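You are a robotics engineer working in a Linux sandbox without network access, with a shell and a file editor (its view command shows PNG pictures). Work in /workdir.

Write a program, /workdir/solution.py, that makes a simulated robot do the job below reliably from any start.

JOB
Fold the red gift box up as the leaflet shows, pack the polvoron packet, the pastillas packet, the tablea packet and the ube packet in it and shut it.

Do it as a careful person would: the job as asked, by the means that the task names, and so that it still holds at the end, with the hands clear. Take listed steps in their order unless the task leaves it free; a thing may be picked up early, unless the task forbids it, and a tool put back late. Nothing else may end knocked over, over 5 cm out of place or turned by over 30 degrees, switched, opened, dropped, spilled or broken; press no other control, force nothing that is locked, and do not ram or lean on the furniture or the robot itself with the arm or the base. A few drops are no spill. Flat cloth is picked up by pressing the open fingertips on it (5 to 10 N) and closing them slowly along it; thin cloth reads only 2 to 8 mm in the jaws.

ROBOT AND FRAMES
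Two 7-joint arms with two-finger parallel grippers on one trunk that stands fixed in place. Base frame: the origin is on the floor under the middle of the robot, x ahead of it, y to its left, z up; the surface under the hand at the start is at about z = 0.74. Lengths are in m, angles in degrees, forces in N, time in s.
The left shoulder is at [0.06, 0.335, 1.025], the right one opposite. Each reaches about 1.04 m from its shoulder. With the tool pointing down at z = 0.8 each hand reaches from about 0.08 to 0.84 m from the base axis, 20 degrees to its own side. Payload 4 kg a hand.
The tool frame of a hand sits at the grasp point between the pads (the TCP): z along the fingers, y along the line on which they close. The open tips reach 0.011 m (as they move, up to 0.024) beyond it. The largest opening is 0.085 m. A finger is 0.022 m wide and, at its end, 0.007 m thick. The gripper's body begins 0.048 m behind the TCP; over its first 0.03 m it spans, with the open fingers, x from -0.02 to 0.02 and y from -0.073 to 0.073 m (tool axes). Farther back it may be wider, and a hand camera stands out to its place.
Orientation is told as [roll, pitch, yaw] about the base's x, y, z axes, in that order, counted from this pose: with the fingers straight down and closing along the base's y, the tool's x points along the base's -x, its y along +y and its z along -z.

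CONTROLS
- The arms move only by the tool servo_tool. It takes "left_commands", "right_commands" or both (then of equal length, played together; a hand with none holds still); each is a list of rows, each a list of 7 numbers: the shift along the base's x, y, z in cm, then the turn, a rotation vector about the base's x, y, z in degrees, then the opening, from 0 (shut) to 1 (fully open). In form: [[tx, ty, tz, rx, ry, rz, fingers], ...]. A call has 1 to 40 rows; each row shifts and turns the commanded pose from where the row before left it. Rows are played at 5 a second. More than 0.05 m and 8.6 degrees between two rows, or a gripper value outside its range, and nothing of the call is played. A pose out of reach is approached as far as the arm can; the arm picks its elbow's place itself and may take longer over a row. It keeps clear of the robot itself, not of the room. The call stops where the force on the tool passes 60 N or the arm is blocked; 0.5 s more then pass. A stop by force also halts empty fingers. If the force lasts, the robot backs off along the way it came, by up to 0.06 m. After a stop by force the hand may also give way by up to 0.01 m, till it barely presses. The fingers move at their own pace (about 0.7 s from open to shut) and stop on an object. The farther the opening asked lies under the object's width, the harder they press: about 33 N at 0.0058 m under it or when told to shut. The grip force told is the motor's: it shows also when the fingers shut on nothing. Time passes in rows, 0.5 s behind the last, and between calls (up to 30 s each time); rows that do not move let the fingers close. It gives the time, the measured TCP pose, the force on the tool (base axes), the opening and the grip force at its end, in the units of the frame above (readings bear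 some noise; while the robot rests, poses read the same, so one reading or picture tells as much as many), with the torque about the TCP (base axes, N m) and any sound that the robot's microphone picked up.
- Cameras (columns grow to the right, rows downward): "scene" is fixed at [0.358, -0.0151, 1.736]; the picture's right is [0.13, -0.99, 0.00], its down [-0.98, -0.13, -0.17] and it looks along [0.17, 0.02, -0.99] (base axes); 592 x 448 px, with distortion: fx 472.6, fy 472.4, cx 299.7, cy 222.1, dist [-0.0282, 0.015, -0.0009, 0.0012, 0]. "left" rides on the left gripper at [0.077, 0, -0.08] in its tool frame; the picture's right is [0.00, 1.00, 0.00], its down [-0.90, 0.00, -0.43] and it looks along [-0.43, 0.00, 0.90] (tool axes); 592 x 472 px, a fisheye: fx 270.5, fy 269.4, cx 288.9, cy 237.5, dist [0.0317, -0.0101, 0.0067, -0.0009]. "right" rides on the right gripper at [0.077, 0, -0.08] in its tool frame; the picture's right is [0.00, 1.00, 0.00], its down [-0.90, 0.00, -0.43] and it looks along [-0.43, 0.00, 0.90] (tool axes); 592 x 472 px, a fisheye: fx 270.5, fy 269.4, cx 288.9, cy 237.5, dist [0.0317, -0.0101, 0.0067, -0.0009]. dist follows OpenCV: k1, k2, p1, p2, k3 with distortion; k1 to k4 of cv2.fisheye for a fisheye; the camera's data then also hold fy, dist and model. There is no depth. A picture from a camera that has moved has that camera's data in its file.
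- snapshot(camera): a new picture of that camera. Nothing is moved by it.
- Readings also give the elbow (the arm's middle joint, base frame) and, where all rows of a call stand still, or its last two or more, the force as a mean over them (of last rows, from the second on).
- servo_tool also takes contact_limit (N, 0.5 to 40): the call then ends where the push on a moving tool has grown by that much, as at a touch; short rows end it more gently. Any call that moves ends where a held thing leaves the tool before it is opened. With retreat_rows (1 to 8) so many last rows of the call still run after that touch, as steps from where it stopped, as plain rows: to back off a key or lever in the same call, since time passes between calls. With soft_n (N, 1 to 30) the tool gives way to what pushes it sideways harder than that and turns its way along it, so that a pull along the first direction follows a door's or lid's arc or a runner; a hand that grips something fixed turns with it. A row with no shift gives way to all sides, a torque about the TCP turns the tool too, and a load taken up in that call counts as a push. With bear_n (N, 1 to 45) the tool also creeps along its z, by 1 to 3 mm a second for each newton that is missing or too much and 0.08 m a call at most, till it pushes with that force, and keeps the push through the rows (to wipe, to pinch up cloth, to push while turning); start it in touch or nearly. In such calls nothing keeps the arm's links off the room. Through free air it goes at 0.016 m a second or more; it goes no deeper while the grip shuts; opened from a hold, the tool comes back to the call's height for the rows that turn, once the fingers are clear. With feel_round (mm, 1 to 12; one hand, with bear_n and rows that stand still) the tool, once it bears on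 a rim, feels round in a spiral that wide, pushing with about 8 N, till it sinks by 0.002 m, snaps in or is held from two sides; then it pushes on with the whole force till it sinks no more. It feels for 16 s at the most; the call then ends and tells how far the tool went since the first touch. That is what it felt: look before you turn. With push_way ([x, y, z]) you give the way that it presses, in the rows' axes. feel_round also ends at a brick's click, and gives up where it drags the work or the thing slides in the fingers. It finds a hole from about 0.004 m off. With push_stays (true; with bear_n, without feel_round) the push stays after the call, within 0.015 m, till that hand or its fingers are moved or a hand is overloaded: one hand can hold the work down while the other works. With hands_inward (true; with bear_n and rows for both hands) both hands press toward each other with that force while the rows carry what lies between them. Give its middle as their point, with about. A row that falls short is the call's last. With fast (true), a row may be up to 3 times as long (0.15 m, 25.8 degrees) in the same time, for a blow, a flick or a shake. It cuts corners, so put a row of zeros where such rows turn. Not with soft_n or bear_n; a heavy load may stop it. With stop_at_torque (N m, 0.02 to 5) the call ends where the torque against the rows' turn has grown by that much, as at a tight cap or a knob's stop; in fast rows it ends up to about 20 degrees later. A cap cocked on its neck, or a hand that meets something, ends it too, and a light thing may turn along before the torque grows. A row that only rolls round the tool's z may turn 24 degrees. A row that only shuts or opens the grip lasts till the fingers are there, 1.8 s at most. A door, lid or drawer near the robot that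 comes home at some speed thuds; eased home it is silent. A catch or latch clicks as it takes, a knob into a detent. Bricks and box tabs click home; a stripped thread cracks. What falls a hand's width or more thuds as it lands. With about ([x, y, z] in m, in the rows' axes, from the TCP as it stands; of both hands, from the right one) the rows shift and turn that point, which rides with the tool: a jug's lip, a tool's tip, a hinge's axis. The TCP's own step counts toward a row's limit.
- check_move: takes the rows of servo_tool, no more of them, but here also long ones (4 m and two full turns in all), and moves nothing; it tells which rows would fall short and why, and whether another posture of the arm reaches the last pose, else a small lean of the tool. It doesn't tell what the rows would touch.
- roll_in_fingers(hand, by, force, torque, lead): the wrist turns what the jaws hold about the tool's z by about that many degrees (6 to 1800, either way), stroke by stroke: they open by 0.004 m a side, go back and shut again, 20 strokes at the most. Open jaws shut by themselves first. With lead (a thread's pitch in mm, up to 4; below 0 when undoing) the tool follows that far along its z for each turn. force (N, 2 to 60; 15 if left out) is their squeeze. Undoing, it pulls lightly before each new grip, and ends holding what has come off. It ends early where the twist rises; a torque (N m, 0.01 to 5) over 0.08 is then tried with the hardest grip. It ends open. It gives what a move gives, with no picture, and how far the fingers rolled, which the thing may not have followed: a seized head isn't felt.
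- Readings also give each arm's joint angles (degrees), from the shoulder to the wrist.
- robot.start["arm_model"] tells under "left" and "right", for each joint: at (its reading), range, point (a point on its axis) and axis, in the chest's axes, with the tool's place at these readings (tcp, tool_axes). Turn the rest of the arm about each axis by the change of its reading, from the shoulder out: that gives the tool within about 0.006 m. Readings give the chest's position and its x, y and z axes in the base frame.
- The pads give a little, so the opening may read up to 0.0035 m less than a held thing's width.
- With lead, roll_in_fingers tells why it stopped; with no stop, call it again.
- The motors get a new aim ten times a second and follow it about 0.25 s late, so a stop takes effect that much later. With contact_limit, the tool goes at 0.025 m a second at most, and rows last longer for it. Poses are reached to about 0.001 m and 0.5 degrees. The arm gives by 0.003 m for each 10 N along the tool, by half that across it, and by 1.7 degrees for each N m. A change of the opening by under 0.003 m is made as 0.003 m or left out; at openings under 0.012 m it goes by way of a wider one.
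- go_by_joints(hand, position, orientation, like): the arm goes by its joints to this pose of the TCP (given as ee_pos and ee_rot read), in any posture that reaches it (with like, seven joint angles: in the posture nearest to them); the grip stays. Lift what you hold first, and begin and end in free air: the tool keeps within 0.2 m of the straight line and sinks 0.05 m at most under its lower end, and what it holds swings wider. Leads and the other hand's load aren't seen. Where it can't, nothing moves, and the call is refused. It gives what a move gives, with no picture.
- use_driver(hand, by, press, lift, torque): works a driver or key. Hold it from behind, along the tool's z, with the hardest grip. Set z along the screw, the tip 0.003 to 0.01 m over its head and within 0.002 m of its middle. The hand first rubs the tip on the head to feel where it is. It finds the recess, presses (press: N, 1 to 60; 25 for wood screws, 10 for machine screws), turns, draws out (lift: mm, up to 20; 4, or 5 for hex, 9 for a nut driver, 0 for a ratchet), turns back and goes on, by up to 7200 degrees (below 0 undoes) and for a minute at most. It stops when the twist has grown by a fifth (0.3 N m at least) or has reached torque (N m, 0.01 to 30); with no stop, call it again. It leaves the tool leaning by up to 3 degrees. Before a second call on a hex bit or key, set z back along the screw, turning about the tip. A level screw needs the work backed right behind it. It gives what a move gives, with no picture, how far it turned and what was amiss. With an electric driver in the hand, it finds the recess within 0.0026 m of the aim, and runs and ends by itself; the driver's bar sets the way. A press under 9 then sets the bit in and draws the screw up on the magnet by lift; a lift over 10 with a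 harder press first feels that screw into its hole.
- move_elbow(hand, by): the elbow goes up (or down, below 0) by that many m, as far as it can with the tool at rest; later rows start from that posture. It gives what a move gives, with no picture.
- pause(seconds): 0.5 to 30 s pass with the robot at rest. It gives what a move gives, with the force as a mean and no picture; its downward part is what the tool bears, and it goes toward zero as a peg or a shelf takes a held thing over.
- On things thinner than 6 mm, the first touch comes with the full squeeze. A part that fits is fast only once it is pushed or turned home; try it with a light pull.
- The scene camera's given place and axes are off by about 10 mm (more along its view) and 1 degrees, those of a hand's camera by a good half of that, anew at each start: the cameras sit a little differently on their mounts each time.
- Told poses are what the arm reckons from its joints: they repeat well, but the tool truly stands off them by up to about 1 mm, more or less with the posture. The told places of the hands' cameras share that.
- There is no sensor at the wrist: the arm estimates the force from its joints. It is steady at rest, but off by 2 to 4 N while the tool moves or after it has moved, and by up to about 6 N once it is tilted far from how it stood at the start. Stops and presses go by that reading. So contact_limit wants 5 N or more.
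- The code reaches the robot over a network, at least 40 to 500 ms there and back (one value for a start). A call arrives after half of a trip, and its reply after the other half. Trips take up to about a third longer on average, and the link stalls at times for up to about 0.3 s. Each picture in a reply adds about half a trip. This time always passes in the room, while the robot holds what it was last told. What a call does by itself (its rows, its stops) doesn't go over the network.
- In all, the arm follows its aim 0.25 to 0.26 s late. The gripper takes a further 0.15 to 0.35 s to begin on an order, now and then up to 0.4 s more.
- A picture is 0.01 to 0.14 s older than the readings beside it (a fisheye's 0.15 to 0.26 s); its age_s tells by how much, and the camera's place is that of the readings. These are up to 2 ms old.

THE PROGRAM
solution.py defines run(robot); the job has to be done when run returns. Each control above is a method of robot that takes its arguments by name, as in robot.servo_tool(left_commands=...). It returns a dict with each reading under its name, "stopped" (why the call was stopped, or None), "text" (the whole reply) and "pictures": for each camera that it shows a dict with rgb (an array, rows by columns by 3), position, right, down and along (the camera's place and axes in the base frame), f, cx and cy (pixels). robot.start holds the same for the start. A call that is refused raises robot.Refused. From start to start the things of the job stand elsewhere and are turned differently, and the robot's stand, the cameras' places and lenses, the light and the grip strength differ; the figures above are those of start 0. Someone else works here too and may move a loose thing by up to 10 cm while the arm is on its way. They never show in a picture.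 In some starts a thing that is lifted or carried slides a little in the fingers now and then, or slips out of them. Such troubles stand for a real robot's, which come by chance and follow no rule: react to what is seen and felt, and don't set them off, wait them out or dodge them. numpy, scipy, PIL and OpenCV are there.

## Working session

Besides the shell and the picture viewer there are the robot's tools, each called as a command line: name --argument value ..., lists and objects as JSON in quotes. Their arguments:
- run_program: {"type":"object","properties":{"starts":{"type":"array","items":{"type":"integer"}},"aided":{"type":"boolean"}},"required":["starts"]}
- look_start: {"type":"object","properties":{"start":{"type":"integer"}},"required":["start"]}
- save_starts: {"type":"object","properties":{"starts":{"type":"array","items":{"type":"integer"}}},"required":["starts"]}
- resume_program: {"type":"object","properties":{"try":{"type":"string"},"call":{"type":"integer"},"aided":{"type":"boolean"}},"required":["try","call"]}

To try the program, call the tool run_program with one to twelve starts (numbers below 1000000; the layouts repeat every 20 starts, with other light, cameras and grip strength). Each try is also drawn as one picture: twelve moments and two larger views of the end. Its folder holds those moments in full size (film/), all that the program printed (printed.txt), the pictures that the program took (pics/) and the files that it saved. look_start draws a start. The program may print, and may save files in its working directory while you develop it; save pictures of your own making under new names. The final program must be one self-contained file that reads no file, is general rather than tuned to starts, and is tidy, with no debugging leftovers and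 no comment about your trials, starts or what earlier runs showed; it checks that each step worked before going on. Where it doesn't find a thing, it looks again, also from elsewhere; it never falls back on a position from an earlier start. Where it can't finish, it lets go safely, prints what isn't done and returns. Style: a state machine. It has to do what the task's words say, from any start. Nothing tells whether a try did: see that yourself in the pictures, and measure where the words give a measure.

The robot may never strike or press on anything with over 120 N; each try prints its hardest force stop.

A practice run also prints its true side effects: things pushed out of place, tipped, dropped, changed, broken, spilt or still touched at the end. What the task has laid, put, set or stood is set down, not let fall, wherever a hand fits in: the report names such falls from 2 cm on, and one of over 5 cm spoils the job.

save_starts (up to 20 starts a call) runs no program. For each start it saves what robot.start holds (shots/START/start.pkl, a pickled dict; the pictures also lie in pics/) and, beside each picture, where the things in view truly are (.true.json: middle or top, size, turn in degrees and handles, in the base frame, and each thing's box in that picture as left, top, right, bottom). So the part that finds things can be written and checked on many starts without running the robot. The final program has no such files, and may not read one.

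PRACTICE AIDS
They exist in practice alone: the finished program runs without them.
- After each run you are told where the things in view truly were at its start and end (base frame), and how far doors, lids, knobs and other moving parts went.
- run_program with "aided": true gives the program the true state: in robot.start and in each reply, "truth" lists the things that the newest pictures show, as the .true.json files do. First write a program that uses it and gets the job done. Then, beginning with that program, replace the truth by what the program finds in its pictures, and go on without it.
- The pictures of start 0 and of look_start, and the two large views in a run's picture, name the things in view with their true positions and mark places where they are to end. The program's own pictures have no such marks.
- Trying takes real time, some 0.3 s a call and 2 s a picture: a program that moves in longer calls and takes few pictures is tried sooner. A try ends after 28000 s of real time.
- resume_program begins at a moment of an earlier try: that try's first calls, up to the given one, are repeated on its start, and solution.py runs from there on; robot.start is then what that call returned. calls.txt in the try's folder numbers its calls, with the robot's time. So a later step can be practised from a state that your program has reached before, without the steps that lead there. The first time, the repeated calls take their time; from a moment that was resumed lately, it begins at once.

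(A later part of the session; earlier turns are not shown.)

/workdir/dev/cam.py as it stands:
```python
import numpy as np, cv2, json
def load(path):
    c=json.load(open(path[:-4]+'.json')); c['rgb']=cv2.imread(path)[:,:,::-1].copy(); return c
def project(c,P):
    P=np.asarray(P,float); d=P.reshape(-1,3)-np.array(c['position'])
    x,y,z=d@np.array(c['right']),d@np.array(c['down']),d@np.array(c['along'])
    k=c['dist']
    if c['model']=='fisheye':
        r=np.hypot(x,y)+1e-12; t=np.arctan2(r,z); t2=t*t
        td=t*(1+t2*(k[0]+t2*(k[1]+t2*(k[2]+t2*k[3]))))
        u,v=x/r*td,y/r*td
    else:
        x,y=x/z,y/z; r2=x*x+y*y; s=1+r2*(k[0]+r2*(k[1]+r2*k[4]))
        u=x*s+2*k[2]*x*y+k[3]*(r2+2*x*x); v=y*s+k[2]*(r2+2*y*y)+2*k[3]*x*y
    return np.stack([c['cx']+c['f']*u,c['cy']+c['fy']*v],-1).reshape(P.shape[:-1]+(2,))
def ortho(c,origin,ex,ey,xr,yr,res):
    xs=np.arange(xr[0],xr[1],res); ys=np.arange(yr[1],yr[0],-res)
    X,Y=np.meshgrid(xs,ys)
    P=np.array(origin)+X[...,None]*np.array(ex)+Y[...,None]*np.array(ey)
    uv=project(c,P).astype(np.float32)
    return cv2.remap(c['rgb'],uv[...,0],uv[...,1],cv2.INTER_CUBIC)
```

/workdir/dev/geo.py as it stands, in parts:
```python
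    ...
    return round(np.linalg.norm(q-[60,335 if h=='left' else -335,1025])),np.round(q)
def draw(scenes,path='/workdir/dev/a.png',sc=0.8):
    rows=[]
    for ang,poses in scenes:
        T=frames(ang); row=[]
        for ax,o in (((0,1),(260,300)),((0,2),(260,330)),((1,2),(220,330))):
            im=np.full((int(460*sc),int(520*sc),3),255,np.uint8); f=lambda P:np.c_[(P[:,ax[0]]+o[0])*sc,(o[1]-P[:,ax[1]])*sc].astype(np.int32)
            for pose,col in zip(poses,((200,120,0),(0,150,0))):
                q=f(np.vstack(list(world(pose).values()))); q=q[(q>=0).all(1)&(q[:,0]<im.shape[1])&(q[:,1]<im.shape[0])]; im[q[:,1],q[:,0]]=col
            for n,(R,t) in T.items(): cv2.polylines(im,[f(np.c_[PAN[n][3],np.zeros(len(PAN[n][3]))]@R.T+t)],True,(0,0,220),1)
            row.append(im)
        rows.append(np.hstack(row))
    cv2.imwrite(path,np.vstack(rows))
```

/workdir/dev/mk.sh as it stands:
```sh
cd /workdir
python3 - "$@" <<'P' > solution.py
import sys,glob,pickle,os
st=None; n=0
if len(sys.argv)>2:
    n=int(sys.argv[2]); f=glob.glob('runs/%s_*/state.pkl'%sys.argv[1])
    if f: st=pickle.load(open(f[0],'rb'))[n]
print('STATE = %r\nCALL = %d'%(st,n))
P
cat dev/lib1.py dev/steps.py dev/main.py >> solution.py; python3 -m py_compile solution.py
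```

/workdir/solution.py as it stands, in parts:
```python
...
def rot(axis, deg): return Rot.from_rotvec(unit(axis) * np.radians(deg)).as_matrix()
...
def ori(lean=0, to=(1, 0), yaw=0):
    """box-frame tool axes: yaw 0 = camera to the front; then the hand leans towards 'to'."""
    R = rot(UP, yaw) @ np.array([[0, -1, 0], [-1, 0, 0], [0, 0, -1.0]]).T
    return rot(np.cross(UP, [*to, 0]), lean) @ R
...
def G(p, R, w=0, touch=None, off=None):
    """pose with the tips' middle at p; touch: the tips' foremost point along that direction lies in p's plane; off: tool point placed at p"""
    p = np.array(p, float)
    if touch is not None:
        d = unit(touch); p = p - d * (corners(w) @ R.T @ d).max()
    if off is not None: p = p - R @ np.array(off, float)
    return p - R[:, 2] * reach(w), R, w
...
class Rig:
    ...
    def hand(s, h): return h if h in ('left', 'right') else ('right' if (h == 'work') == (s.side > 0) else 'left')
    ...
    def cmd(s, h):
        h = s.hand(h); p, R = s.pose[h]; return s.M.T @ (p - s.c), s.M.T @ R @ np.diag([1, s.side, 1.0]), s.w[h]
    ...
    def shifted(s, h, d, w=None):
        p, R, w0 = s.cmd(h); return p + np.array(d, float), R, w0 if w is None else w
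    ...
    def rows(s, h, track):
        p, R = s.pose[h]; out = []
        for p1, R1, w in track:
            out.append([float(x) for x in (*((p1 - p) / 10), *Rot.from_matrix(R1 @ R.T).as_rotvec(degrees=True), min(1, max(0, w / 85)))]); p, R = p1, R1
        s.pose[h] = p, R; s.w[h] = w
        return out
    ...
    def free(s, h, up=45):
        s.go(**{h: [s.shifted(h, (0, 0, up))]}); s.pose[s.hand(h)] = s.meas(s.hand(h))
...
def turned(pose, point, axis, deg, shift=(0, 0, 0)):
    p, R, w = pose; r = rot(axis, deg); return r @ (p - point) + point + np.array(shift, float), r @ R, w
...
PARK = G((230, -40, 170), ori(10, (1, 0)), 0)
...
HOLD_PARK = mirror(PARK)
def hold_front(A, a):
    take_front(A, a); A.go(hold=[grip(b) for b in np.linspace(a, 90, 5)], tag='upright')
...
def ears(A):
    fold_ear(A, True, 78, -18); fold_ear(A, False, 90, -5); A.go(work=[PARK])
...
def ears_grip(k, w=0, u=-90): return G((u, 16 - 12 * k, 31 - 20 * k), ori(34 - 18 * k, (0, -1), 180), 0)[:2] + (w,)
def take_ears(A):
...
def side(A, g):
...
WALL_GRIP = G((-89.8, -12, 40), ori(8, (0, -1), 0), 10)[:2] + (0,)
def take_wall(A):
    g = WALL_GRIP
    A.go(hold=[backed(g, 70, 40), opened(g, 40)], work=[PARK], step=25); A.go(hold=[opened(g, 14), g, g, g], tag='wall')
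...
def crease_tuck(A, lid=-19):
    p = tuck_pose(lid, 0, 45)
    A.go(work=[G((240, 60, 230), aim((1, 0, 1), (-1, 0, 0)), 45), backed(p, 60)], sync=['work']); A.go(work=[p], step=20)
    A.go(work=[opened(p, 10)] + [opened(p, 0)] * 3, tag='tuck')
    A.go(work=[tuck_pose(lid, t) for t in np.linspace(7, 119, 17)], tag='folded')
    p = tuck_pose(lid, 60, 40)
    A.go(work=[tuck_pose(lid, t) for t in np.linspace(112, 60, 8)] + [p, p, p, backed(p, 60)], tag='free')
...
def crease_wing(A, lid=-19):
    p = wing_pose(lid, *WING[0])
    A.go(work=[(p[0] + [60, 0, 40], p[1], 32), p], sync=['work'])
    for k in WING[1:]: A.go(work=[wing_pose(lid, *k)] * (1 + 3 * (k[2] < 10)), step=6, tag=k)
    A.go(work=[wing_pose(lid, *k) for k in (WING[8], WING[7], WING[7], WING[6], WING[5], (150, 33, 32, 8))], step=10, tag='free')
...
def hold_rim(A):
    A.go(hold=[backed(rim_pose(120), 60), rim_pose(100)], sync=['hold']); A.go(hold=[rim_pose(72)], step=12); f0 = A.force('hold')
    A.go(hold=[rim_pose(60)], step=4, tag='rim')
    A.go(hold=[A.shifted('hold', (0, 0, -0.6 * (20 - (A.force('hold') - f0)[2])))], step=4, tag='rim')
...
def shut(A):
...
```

```bash
cd /workdir; cat > dev/main.py <<'P'
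class Rec(Rig):
    def __init__(s): s.c = np.zeros(3); s.R = np.eye(3); s.pose = {'left': HOLD_PARK[:2], 'right': PARK[:2]}; s.w = {'left': 0, 'right': 0}; s.rec = []; s.last = {}
    def go(s, hold=None, work=None, **k):
        W = {s.hand(h): w for h, w in (('hold', hold), ('work', work)) if w is not None}
        for i in range(max(map(len, W.values()))):
            for h, w in W.items():
                p, R, o = w[min(i, len(w) - 1)]; s.pose[h] = s.M @ p, s.M @ R @ np.diag([1, s.side, 1.0]); s.w[h] = o
            s.rec.append(dict(s.pose))
    def force(s, h): return np.zeros(3)
    def snap(s, *a): pass
    def show(s, *a): pass
    def press(s, h, u, v, R, w=0, *a, **k): s.go(**{h: [G((u, v, 0), R, w, -UP)]})
def gap(a, b): return max(max(np.linalg.norm(a[h][0] - b[h][0]) / 90, np.degrees(Rot.from_matrix(a[h][1] @ b[h][1].T).magnitude()) / 22) for h in a)
def thin(rec):
    out = [rec[0]]
    for i in range(1, len(rec)):
        if i == len(rec) - 1 or gap(out[-1], rec[i + 1]) > 1 or (gap(out[-1], rec[i]) > .4 and gap(rec[i-1], rec[i + 1]) < gap(rec[i-1], rec[i])): out.append(rec[i])
    return out
def ears_step(A): hold_front(A, 66); ears(A)
def tke(A): hold_front(A, 66); take_ears(A)
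def side1(A): A.go(hold=[G((-150, -20, 150), ori(0, (0, -1), 90), 20), ears_grip(0)]); side(A, ears_grip(1))
def side2(A): take_wall(A); side(A, WALL_GRIP)
def flaps(A): take_wall(A); crease_tuck(A); crease_wing(A)
def close(A): hold_rim(A); shut(A)
def run(robot):
    A = Rig(robot); A.side = 1
    res = {}; K = {}
    for f in (front_wall, back_a, ears_step, tke, side1, side2, flaps, close):
        r = Rec(); f(r); K[f.__name__] = thin(r.rec)
    print({k: len(v) for k, v in K.items()})
    if robot is None: return
    A.go(hold=[HOLD_PARK], work=[PARK], sync=['hold', 'work'])
    for name, keys in K.items():
        for x in (340, 400, 470, 540):
            for y in (-140, -70, 0, 70, 140):
                for yaw in (-40, -20, 0, 20, 40):
                    c = np.array([x, y, 740.]); R = rot(UP, yaw - 90); rows = {}
                    for h in ('left', 'right'):
                        p0, R0_ = A.pose[h]; rows[h + '_commands'] = []
                        for k in keys[:40]:
                            p1, R1 = c + R @ k[h][0], R @ k[h][1]
                            rows[h + '_commands'].append([float(v) for v in (*(p1 - p0) / 10, *Rot.from_matrix(R1 @ R0_.T).as_rotvec(degrees=True), 0)]); p0, R0_ = p1, R1
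                    try: res[name, x, y, yaw] = robot.check_move(**rows)['text']
                    except robot.Refused as e: res[name, x, y, yaw] = 'REFUSED ' + str(e)
        pickle.dump((K, res), open('map.pkl', 'wb'))
    A.go(work=[G((0, 0, 100), ori(0, (1, 0), -90), 85)])
    for f in (8, 16):
        A.press('work', 0, 0, ori(0, (1, 0), -90), 85, f)
        A.go(work=[A.shifted('work', (0, -20, 0))], step=5, tag='drag'); A.go(work=[A.shifted('work', (0, 20, 0))], step=5, tag='drag')
        A.go(work=[turned(A.cmd('work'), np.zeros(3), UP, 15)], turn=3, tag='turn'); A.go(work=[turned(A.cmd('work'), np.zeros(3), UP, -15)], turn=3, tag='turn')
        A.free('work')
P
sh dev/mk.sh; python3 - <<'P'
exec(open('/workdir/solution.py').read())
for f in (front_wall, back_a, ears_step, tke, side1, side2, flaps, close):
    r = Rec(); f(r); k=thin(r.rec); print(f.__name__,len(r.rec),len(k),[round(sum(np.linalg.norm(a[h][0]-b[h][0]) for a,b in zip(k,k[1:]))) for h in ('left','right')],[round(sum(np.degrees(Rot.from_matrix(a[h][1]@b[h][1].T).magnitude()) for a,b in zip(k,k[1:]))) for h in ('left','right')])
P
```

```text
front_wall 52 7 [192, 438] [0, 56]
back_a 67 22 [326, 497] [100, 445]
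ears_step 72 17 [79, 1180] [24, 129]
tke 28 9 [343, 272] [114, 203]
side1 47 8 [158, 428] [116, 80]
side2 51 8 [77, 428] [6, 80]
flaps 62 18 [70, 848] [0, 380]
close 47 9 [98, 495] [0, 122]
```

run_program --starts '[1]' --aided true

```text
start 1: the program ran to its end; ended at 92 s after 823 calls; force stops 0; side effects: none; picture: runs/037_start1/film.png
truly, at the start (base frame, m): red gift box middle [0.476, 0.006, 0.741], turned -93.0 degrees; polvoron packet middle [0.434, 0.3, 0.751], turned -98.0 degrees; red gift box inside top [0.48, 0.006, 0.743], turned -93.0 degrees; pastillas packet middle [0.599, 0.321, 0.75], turned -95.0 degrees; tablea packet middle [0.449, -0.297, 0.752], turned -86.0 degrees; ube packet middle [0.56, -0.273, 0.749], turned -115.0 degrees; red gift box left inner wall middle [0.486, 0.2, 0.741], turned to 0.0 degrees (shut 90.0, open 0.0); red gift box left wall top middle [0.484, 0.166, 0.741], turned to 0.0 degrees (shut 90.0, open 0.0); red gift box left outer wall middle [0.482, 0.131, 0.741], turned to -0.0 degrees (shut 90.0, open 0.0); red gift box left back ear middle [0.571, 0.118, 0.741], turned to 0.0 degrees (shut 90.0, open 0.0); red gift box left front ear middle [0.393, 0.127, 0.741], turned to -0.0 degrees (shut 90.0, open 0.0); red gift box right inner wall middle [0.467, -0.188, 0.741], turned to 0.0 degrees (shut 90.0, open 0.0); red gift box right wall top middle [0.468, -0.153, 0.741], turned to 0.0 degrees (shut 90.0, open 0.0); red gift box right outer wall middle [0.47, -0.119, 0.741], turned to -0.0 degrees (shut 90.0, open 0.0); red gift box right back ear middle [0.559, -0.114, 0.741], turned to 0.0 degrees (shut 90.0, open 0.0); red gift box left lid wing middle [0.661, 0.102, 0.741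], turned to 0.0 degrees (shut 90.0, open 0.0)
truly, at the end (base frame, m): red gift box middle [0.473, 0.005, 0.742], turned -92.0 degrees; polvoron packet middle [0.434, 0.3, 0.751], turned -98.0 degrees; red gift box inside top [0.477, 0.005, 0.743], turned -92.0 degrees; pastillas packet middle [0.599, 0.321, 0.75], turned -95.0 degrees; tablea packet middle [0.449, -0.297, 0.752], turned -86.0 degrees; ube packet middle [0.56, -0.273, 0.749], turned -115.0 degrees; red gift box back wall middle [0.564, 0.002, 0.742], turned to 0.0 degrees (shut 90.0, open 0.0); red gift box front wall middle [0.383, 0.008, 0.742], turned to 0.1 degrees (shut 90.0, open 0.0); red gift box right outer wall middle [0.469, -0.12, 0.742], turned to -0.0 degrees (shut 90.0, open 0.0); red gift box left outer wall middle [0.477, 0.13, 0.742], turned to 0.1 degrees (shut 90.0, open 0.0); red gift box right back ear middle [0.559, -0.114, 0.742], turned to 0.0 degrees (shut 90.0, open 0.0); red gift box right front ear middle [0.381, -0.108, 0.742], turned to 0.0 degrees (shut 90.0, open 0.0); red gift box left back ear middle [0.566, 0.119, 0.742], turned to 0.0 degrees (shut 90.0, open 0.0); red gift box left front ear middle [0.388, 0.124, 0.742], turned to 0.0 degrees (shut 90.0, open 0.0); red gift box right wall top middle [0.468, -0.154, 0.741], turned to 0.0 degrees (shut 90.0, open 0.0); red gift box left wall top middle [0.479, 0.165, 0.742], turned to 0.0 degrees (shut 90.0, open 0.0)
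truly, parts that move: red gift box left inner wall turns from 90 (shut) to 0 (open) degrees: 0 at the start, 0 to 0 on the way, 0 at the end; red gift box left wall top turns from 90 (shut) to 0 (open) degrees: 0 at the start, 0 to 0 on the way, 0 at the end; red gift box left outer wall turns from 90 (shut) to 0 (open) degrees: -0 at the start, -0 to 0.2 on the way, 0.1 at the end; red gift box left back ear turns from 90 (shut) to 0 (open) degrees: 0 at the start, 0 to 0 on the way, 0 at the end; red gift box left front ear turns from 90 (shut) to 0 (open) degrees: -0 at the start, -0 to -0 on the way, 0 at the end; red gift box right inner wall turns from 90 (shut) to 0 (open) degrees: 0 at the start, 0 to 0 on the way, 0 at the end; red gift box right wall top turns from 90 (shut) to 0 (open) degrees: 0 at the start, 0 to 0 on the way, 0 at the end; red gift box right outer wall turns from 90 (shut) to 0 (open) degrees: -0 at the start, -0 to 0.2 on the way, -0 at the end
{'front_wall': 7, 'back_a': 22, 'ears_step': 17, 'tke': 9, 'side1': 8, 'side2': 8, 'flaps': 18, 'close': 9}
7 press: R e(-1 2 4) F(0 -0 9) w86/0 | box 0 0 -0.0 | 
8 drag: R e(-0 4 3) F(2 4 8) w86/2 | box -1 -10 0.1 | 
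9 drag: R e(-1 -1 4) F(2 -4 10) w86/1 | box -0 -2 -0.1 | 
10 turn: R e(-2 1 4) F(-1 -0 10) w86/0 | box 1 -1 0.6 | 
11 turn: R e(-0 2 4) F(0 1 8) w86/1 | box 0 -1 0.3 | 
17 press: R e(-1 2 9) F(3 -2 16) w86/0 | box 0 -1 0.3 | 
18 drag: R e(-2 6 8) F(0 3 13) w87/2 | box -0 -8 0.3 | 
19 drag: R e(-3 -3 8) F(1 -7 15) w86/2 | box -1 -4 0.2 | 
20 turn: R e(-5 0 8) F(-4 -2 15) w87/2 | box 0 -2 1.0 | 
21 turn: R e(-3 2 7) F(-1 1 11) w88/4 | box 0 -2 1.0 | 
NOTE stopped in row 2 (right hand): the held thing left the tool; the commanded pose is now the measured one
```

```bash
cd /workdir; python3 - <<'P'
import pickle,re,collections
K,res=pickle.load(open('runs/037_start1/map.pkl','rb'))
C=collections.Counter(re.sub(r'[\d.]+','#',l)[:230] for t in res.values() for l in t.split('\n'))
for k,v in C.most_common(14): print(v,k)
print(res['front_wall',340,-140,0]); print(res['ears_step',340,0,-40])
P
```

```text
370 every row is in reach
55 right hand would fall short: row #, # (row #: joint # at its end (# is at the shoulder); short by # m and # degrees; another posture of the arm reaches the last pose)
43 right hand would fall short: row #, #, # (row #: joint # at its end (# is at the shoulder); short by # m and # degrees; another posture of the arm reaches the last pose)
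37 left hand would fall short: row #, # (row #: joint # at its end (# is at the shoulder); short by # m and # degrees; another posture of the arm reaches the last pose)
26 right hand would fall short: row # (row #: joint # at its end (# is at the shoulder); short by # m and # degrees; another posture of the arm reaches the last pose)
25 left hand would fall short: row # (row #: joint # at its end (# is at the shoulder); short by # m and # degrees; another posture of the arm reaches the last pose)
20 right hand would fall short: row #, # (row #: joint #, # at its end (# is at the shoulder); short by # m and # degrees; another posture of the arm reaches the last pose)
18 right hand would fall short: row #, #, # (row #: joint #, # at its end (# is at the shoulder); short by # m and # degrees; another posture of the arm reaches the last pose)
17 right hand would fall short: row #, #, #, #, # (row #: joint # at its end (# is at the shoulder); short by # m and # degrees; another posture of the arm reaches the last pose)
12 right hand would fall short: row # (row #: joint #, # at its end (# is at the shoulder); short by # m and # degrees; another posture of the arm reaches the last pose)
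9 right hand would fall short: row #, #, #, #, #, #, #, #, # (row #: joint # at its end (# is at the shoulder); short by # m and # degrees; another posture of the arm reaches the last pose)
8 right hand would fall short: row #, #, #, # (row #: joint #, # at its end (# is at the shoulder); short by # m and # degrees; another posture of the arm reaches the last pose)
8 right hand would fall short: row #, #, #, #, #, #, # (row #: joint # at its end (# is at the shoulder); short by # m and # degrees; another posture of the arm reaches the last pose)
7 right hand would fall short: row #, #, #, #, #, # (row #: joint # at its end (# is at the shoulder); short by # m and # degrees; another posture of the arm reaches the last pose)
right hand would fall short: row 2, 3, 4, 5, 6 (row 2: joint 4 at its end (1 is at the shoulder); short by 0.056 m and 17.0 degrees; another posture of the arm reaches the last pose)
right hand would fall short: row 4, 5, 6, 7, 8, 9, 10, 11, 13 (row 4: joint 4 at its end (1 is at the shoulder); short by 0.136 m and 22.0 degrees; another posture of the arm reaches the last pose)
```

```bash
cd /workdir; cat > dev/showmap.py <<'P'
import pickle,re,sys
K,res=pickle.load(open(sys.argv[1],'rb'))
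X=sorted({k[1] for k in res}); Y=sorted({k[2] for k in res}); W=sorted({k[3] for k in res})
def code(t):
    if 'every row' in t: return '.'
    o=''
    for m in re.finditer(r'(left|right) hand would fall short: row ([\d, ]+)\(row (\d+): (.*?); short by ([\d.]+) m and ([\d.]+)',t):
        j=re.match(r'joint ([\d, ]+) at',m[4]); o+=m[1][0].upper()+m[3]+('j'+j[1].replace(', ','') if j else 'x')
    return o or '?'
for n in K:
    if len(sys.argv)>2 and n not in sys.argv[2:]: continue
    print(n,' columns: y',Y,' within: yaw',W)
    for x in X: print(x,' | '.join(' '.join(code(res[n,x,y,w]) for w in W) for y in Y))
P
python3 dev/showmap.py runs/037_start1/map.pkl
```

```text
front_wall  columns: y [-140, -70, 0, 70, 140]  within: yaw [-40, -20, 0, 20, 40]
340 . R2j4 R2j4 R2j4 R2j4 | . . R2j4 R2j4 R2j4 | . . . R4j4 R4j4 | . . . . R5j4 | R5x . . . .
400 L1j6 R4j4 R2j4 R2j4 R4j47 | . . R4j4 R4j4 R4j47 | . . . R4j4 R4j47 | . . . . . | . . . . .
470 L1j6 L1j6 L2j4R4j4 R4j47 . | L1j67 . . R5j4 . | . . . . . | . . . . . | R4x . . . .
540 L1j6 L1j46 L1j4 L1j4 . | L1j67R1x L1j6 L1x . . | L1xR1x L1j6 . . . | L1xR1x . . . . | R1x . . . .
back_a  columns: y [-140, -70, 0, 70, 140]  within: yaw [-40, -20, 0, 20, 40]
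340 R1x R1x . . R3j6 | R1j47 R14j4 . . R3j6 | L1j4R4j4 L3j4R11j24 R16j47 . R3j6 | L1j4R4j46 L1j4R10j4 L3j4 . R3j6 | L1j4R3j4 L1j4R11j4 L1j4 L3j4 R3j6
400 R10j4 R16j4 . R3j6 R3x | R9j4 R15j47 . R3j6 R3j6 | L5j4R8j4 R15j47 . R3j6 R3j6 | L1j4R8j4 L1j4R15j47 . R3j6 R3j6 | L1j4R9j4 L1j4R22j4 L1j4 R3j6 R3j6
470 R14j47 . R3j6 R3j6 L5xR3j6 | R11j4 . . R3j6 L5xR3j6 | R10j47 . . R3j6 R3j6 | R10j47 . . R3j6 R3j6 | R22j4 L1j4 L3j4 R3j6 R3j6
540 R16j47 . R3j6 R3j6 R1j67 | R16j47 . R3j6 R3j6 L5xR1j67 | R22j4 . R3j6 R3j6 R1j67 | R22j47 . R3j6 R3j6 R1j7 | R22j47 . R3j6 R3j6 R1j7
ears_step  columns: y [-140, -70, 0, 70, 140]  within: yaw [-40, -20, 0, 20, 40]
340 R1x R1x R11j4 . . | R1j47 R7j4 R11j4 . . | R4j4 L1j4R9j4 L1j4R11j4 . . | L1j4R4j4 L1j4 L1j4 L1j4 . | R4j4 L1j4 L1j4 L1j4 L1j4
400 R7j4 R11j4 R12j4 . R4j67 | R4j47 R11j4 R12j4 . R4j67 | R4j4 L1j4 L1j4 . R4j67 | R4j4 L1j4 L1j4 L1j4 R4j7 | R4j4 L1j4 L1j4 L1j4 L1j4R4j7
470 R12j4 R12j4 . . R4j67 | . . . . R4j67 | . . . . R4j67 | . . L1j4 . R4j7 | . . L1j4 L1j4 R4j7
540 . . . R4j67 R1j67 | . . . R4j7 R1j67 | . . . R4j7 R1j67 | . . . . R1j7 | . . . . R1j7
tke  columns: y [-140, -70, 0, 70, 140]  within: yaw [-40, -20, 0, 20, 40]
340 R1x R1x R5j4 R5j4 . | R1j47 . R5j4 R5j4 . | . L1j4 L1j4 . . | L1j4 L1j4 L1j4 L1j4 L9j4 | . L1j4 L1j4 L1j4 L1j4
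400 . . R5j4 . . | . . . . . | . L1j4 L1j4 . . | . L1j4 L1j4 L1j4 . | . L1j4 L1j4 L1j4 L1j4
470 . . . . . | . . . . . | . . . . . | . . L1j4 . . | . . L1j4 L1j4 .
540 L9j7 . . . R1j67 | . . . . R1j67 | L9j67 . . . R1j67 | L9j7 . . . R1j7 | L9j67 . . . R1j7
side1  columns: y [-140, -70, 0, 70, 140]  within: yaw [-40, -20, 0, 20, 40]
340 R1x R1x . . R3j67 | R1j47 R3j47 . . . | R3j4 R3j47 . . . | L2j4R3j4 L2j4R3j4 L2j4 L2j4 . | L2j4R3j4 L2j4R3j4 L2j4 L2j4 L2j4
400 R3j47 . . . R3j67 | R3j47 . . . R3j67 | R3j4 R3j47 . . . | R3j4 R3j4 . . . | R3j4 L2j4R3j4 L2j4 L2j4 .
470 R3j4 . . . R3j67 | R3j47 . . . R3j67 | R3j4 . . . R3j67 | R3j4 . . . R3j67 | R3j4 . . . R3j7
540 . . . R3j67 R1j67 | R3j4 . . . R1j67 | R3j4 . . . R1j67 | R3j4 . . . R1j7 | R3j4 . . . R1j7
side2  columns: y [-140, -70, 0, 70, 140]  within: yaw [-40, -20, 0, 20, 40]
340 R1x R1x . . R3j67 | R1j4 R3j47 . . . | R3j4 R3j47 . . . | R3j4 R3j4 . . . | R3j4 R3j4 . . .
400 R3j47 . . . R3j67 | R3j47 . . . R3j67 | R3j4 R3j47 . . . | R3j4 R3j4 . . . | R3j4 R3j4 . . .
470 R3j4 . . . R3j67 | R3j47 . . . R3j67 | R3j4 . . . R3j67 | R3j4 . . . R3j67 | R3j4 . . . R3j7
540 . . . R3j67 R1j67 | R3j4 . . . R1j67 | R3j4 . . . R1j67 | R3j4 . . . R1j7 | R3j4 . . . R1j7
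flaps  columns: y [-140, -70, 0, 70, 140]  within: yaw [-40, -20, 0, 20, 40]
340 R1x R1x . R15j6 R15j6 | R1j4 R6j4 R9j4 R15j6 R15j6 | R3j4 R6j47 R8j4 . R15j6 | R3j4 R6j47 R8j4 . R15j6 | R3j4 R7j4 . . R15j6
400 R6j47 R8j4 . R15j6 R3j6 | R5j4 R7j4 . R15j6 R4j6 | R3j4 R7j4 . R15j6 R4j6 | R3j4 R7j4 . R15j6 R4j6 | R3j4 R8j4 . R15j6 R4j46
470 R7j4 . R15j6 R15j6 R3j6 | R6j4 R9j4 . R15j6 R3j6 | R6j4 R8j4 . R15j6 R3j6 | R7j4 . . R15j46 R3j6 | R14j4 . . R15j4 R3j6
540 R8j4 . R15j6 R3j6 R1j67 | R8j4 . R15j6 R3j6 R1j67 | R8j4 . R15j6 R4j46 R1j67 | R14j4 . R15j46 R4j4 R1j7 | . . R16j4 R4j4 R1j7
close  columns: y [-140, -70, 0, 70, 140]  within: yaw [-40, -20, 0, 20, 40]
340 R1j47 R1x . L1j4 L1j4 | R1j4 . . L1j4 L1j4 | . . . L1j4 L1j4 | . . . . L1j4 | . . . . L1j24
400 . . . L1j24 L1j4 | . . . L1j4 L1j4 | . . . . L1j4 | . . . . L1j4 | . . . R5j46 L1j4R5j6
470 . . . . L1j4 | . . . . L1j4 | L1j6 . . . L1j4 | L1j6 . . R5j6 L1j4R5j6 | L1j6 R5j4 R5j4 R5x R5j4
540 L1j6 . . . R1j67 | L1j6 . . . L1j24R1j67 | L1j6 . R5j6 R5j6 L1j24R1j67 | L1j6 R5j46 R5x R5j4 R1j7 | L1j6R5j4 R5j4 R5x R5j4 R1j7
```

```bash
cd /workdir; python3 - <<'P'
import sys,json; sys.path.insert(0,'dev')
from cam import *
ims=[]
for n in range(20):
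    for h in ('left','right'):
        im=cv2.rotate(cv2.imread(f'shots/{n}/pics/000_{h}.png'),cv2.ROTATE_180)
        im=cv2.resize(im,None,fx=.41,fy=.41,interpolation=cv2.INTER_AREA); cv2.putText(im,str(n)+h[0],(3,15),0,.5,(0,255,255),1); ims.append(im)
cv2.imwrite('dev/a.png',np.vstack([np.hstack(ims[i:i+8]) for i in range(0,40,8)]))
P
```

```text
(no output)
```

View /workdir/dev/a.png

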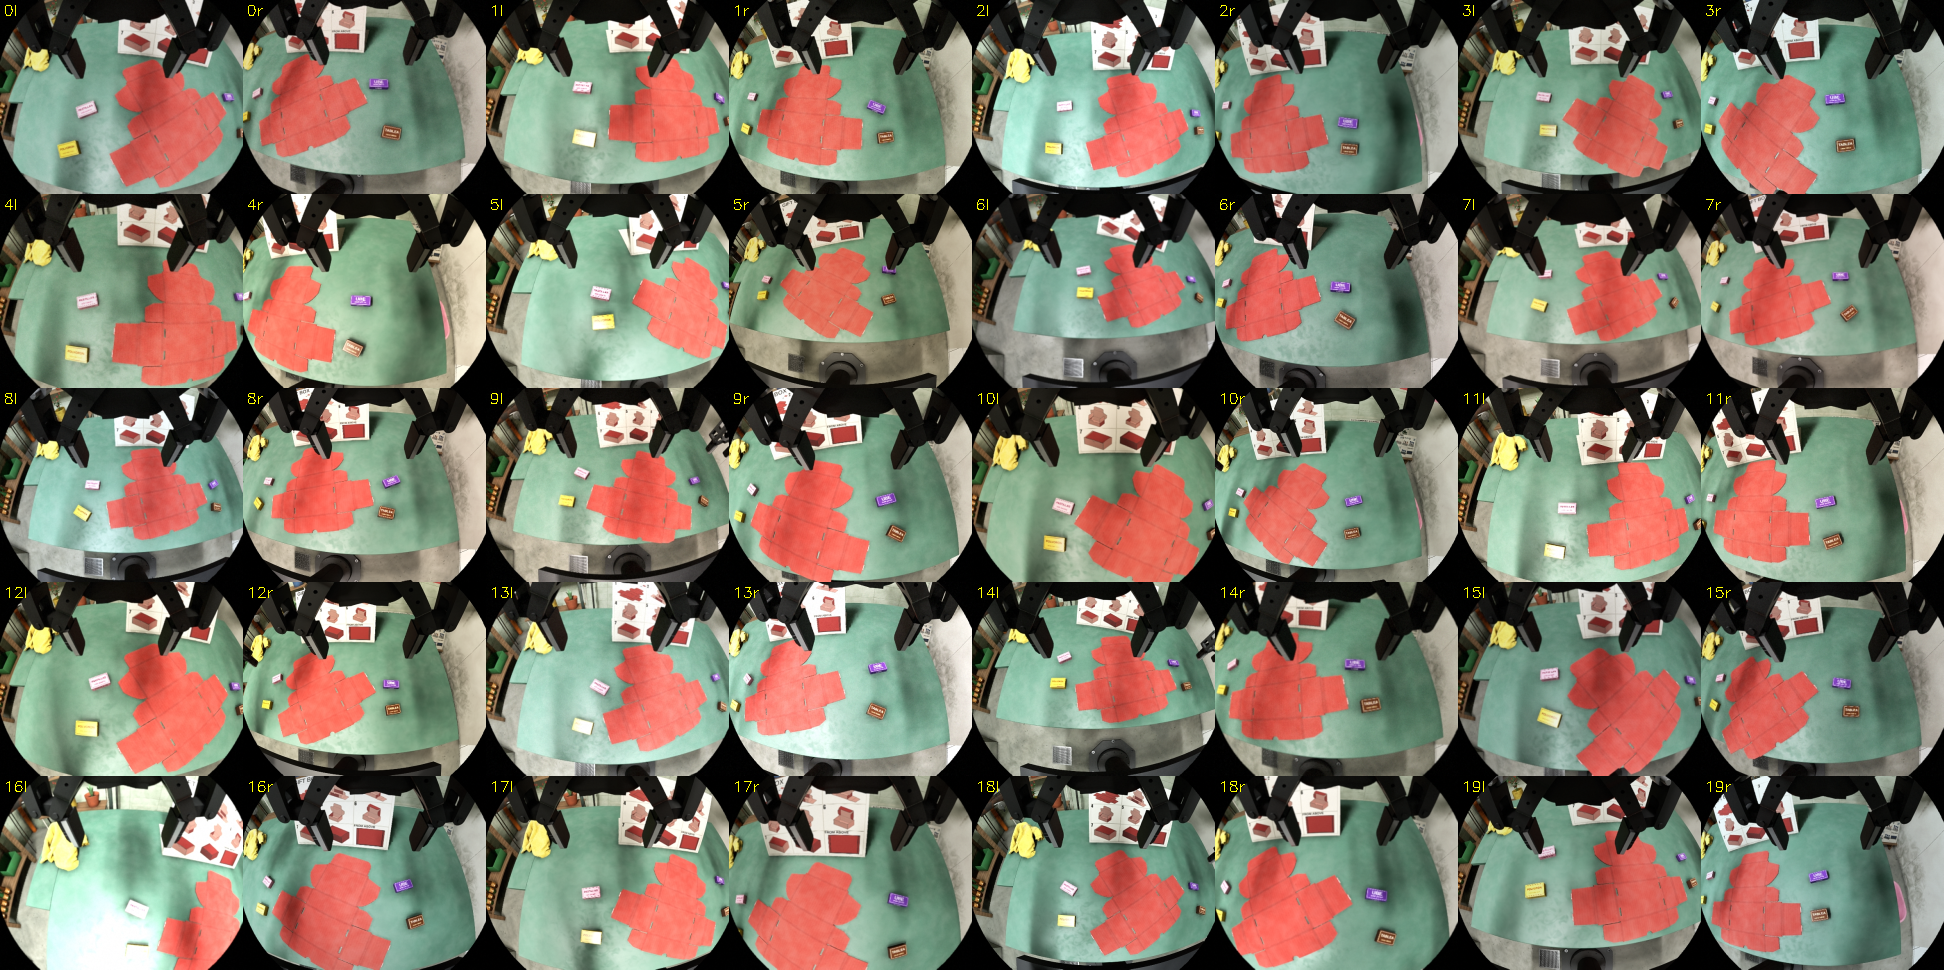

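```bash
cd /workdir; python3 - <<'P'
import sys,json; sys.path.insert(0,'dev')
from cam import *
np.set_printoptions(suppress=True,precision=2,linewidth=200)
S={}
for n in range(20):
    T={}
    for c in ('scene','left','right'):
        for t in json.load(open(f'shots/{n}/pics/000_{c}.true.json'))['things']: T[t['name']]=t
    b=np.array(T['red gift box']['centre'])
    for h in ('left','right'):
        c=load(f'shots/{n}/pics/000_{h}.png'); sg=1 if h=='left' else -1
        def samp(p,r=.008):
            im=ortho(c,p,(1,0,0),(0,1,0),(-r,r),(-r,r),r/5).reshape(-1,3).astype(float); return np.median(im,0)
        S.setdefault('card',[]).append(samp(b+[0,.03*sg,0]))
        ks=('polvoron','pastillas') if sg>0 else ('tablea','ube')
        P=[np.array(T[k+' packet']['centre'])+[0,0,.011] for k in ks]
        for k,p in zip(ks,P): S.setdefault(k,[]).append(samp(p,.012))
        m=(P[0]+P[1])/2; m[2]=.74; S.setdefault('table',[]).append(samp(m))
        m=P[0]+[-.06,0,0]; m[2]=.74; S.setdefault('table front',[]).append(samp(m))
for k,v in S.items():
    v=np.array(v); r=(v[:,0]-v[:,1])/(v[:,0]+v[:,1]+10); bb=(v[:,2]-v[:,1])/(v[:,2]+v[:,1]+10)
    print(k,'r',np.percentile(r,[0,10,50,90,100]),'b',np.percentile(bb,[0,10,50,90,100]),'G',np.percentile(v[:,1],[0,10,50,90,100]))
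ims=[cv2.resize(cv2.rotate(cv2.imread(f'shots/{n}/pics/000_left.png'),cv2.ROTATE_180)[170:470,130:500],None,fx=1.7,fy=1.7,interpolation=cv2.INTER_CUBIC) for n in (16,1,13)]
cv2.imwrite('dev/a.png',np.hstack(ims))
P
```

```text
card r [0.26 0.32 0.36 0.42 0.48] b [-0.11 -0.08 -0.06 -0.04 -0.03] G [ 71.  85. 107. 129. 147.]
polvoron r [-0.    0.    0.    0.04  0.06] b [-0.45 -0.39 -0.25 -0.02  0.  ] G [209.5  216.5  252.75 255.   255.  ]
pastillas r [0.   0.02 0.05 0.08 0.11] b [-0.    0.01  0.03  0.04  0.05] G [127.   200.65 223.75 246.35 254.  ]
table r [-0.16 -0.15 -0.12 -0.08 -0.  ] b [-0.12 -0.09 -0.07 -0.03  0.  ] G [137.   147.45 169.25 208.4  255.  ]
table front r [-0.17 -0.14 -0.11 -0.08  0.  ] b [-0.12 -0.09 -0.07 -0.04  0.  ] G [125.   145.05 171.   202.3  255.  ]
tablea r [0.08 0.11 0.18 0.23 0.24] b [-0.3  -0.24 -0.17 -0.09 -0.07] G [ 80.5   84.95  94.   107.1  186.  ]
ube r [0.05 0.1  0.14 0.17 0.23] b [0.07 0.19 0.22 0.26 0.37] G [ 29.    96.4  128.   151.65 155.  ]
```

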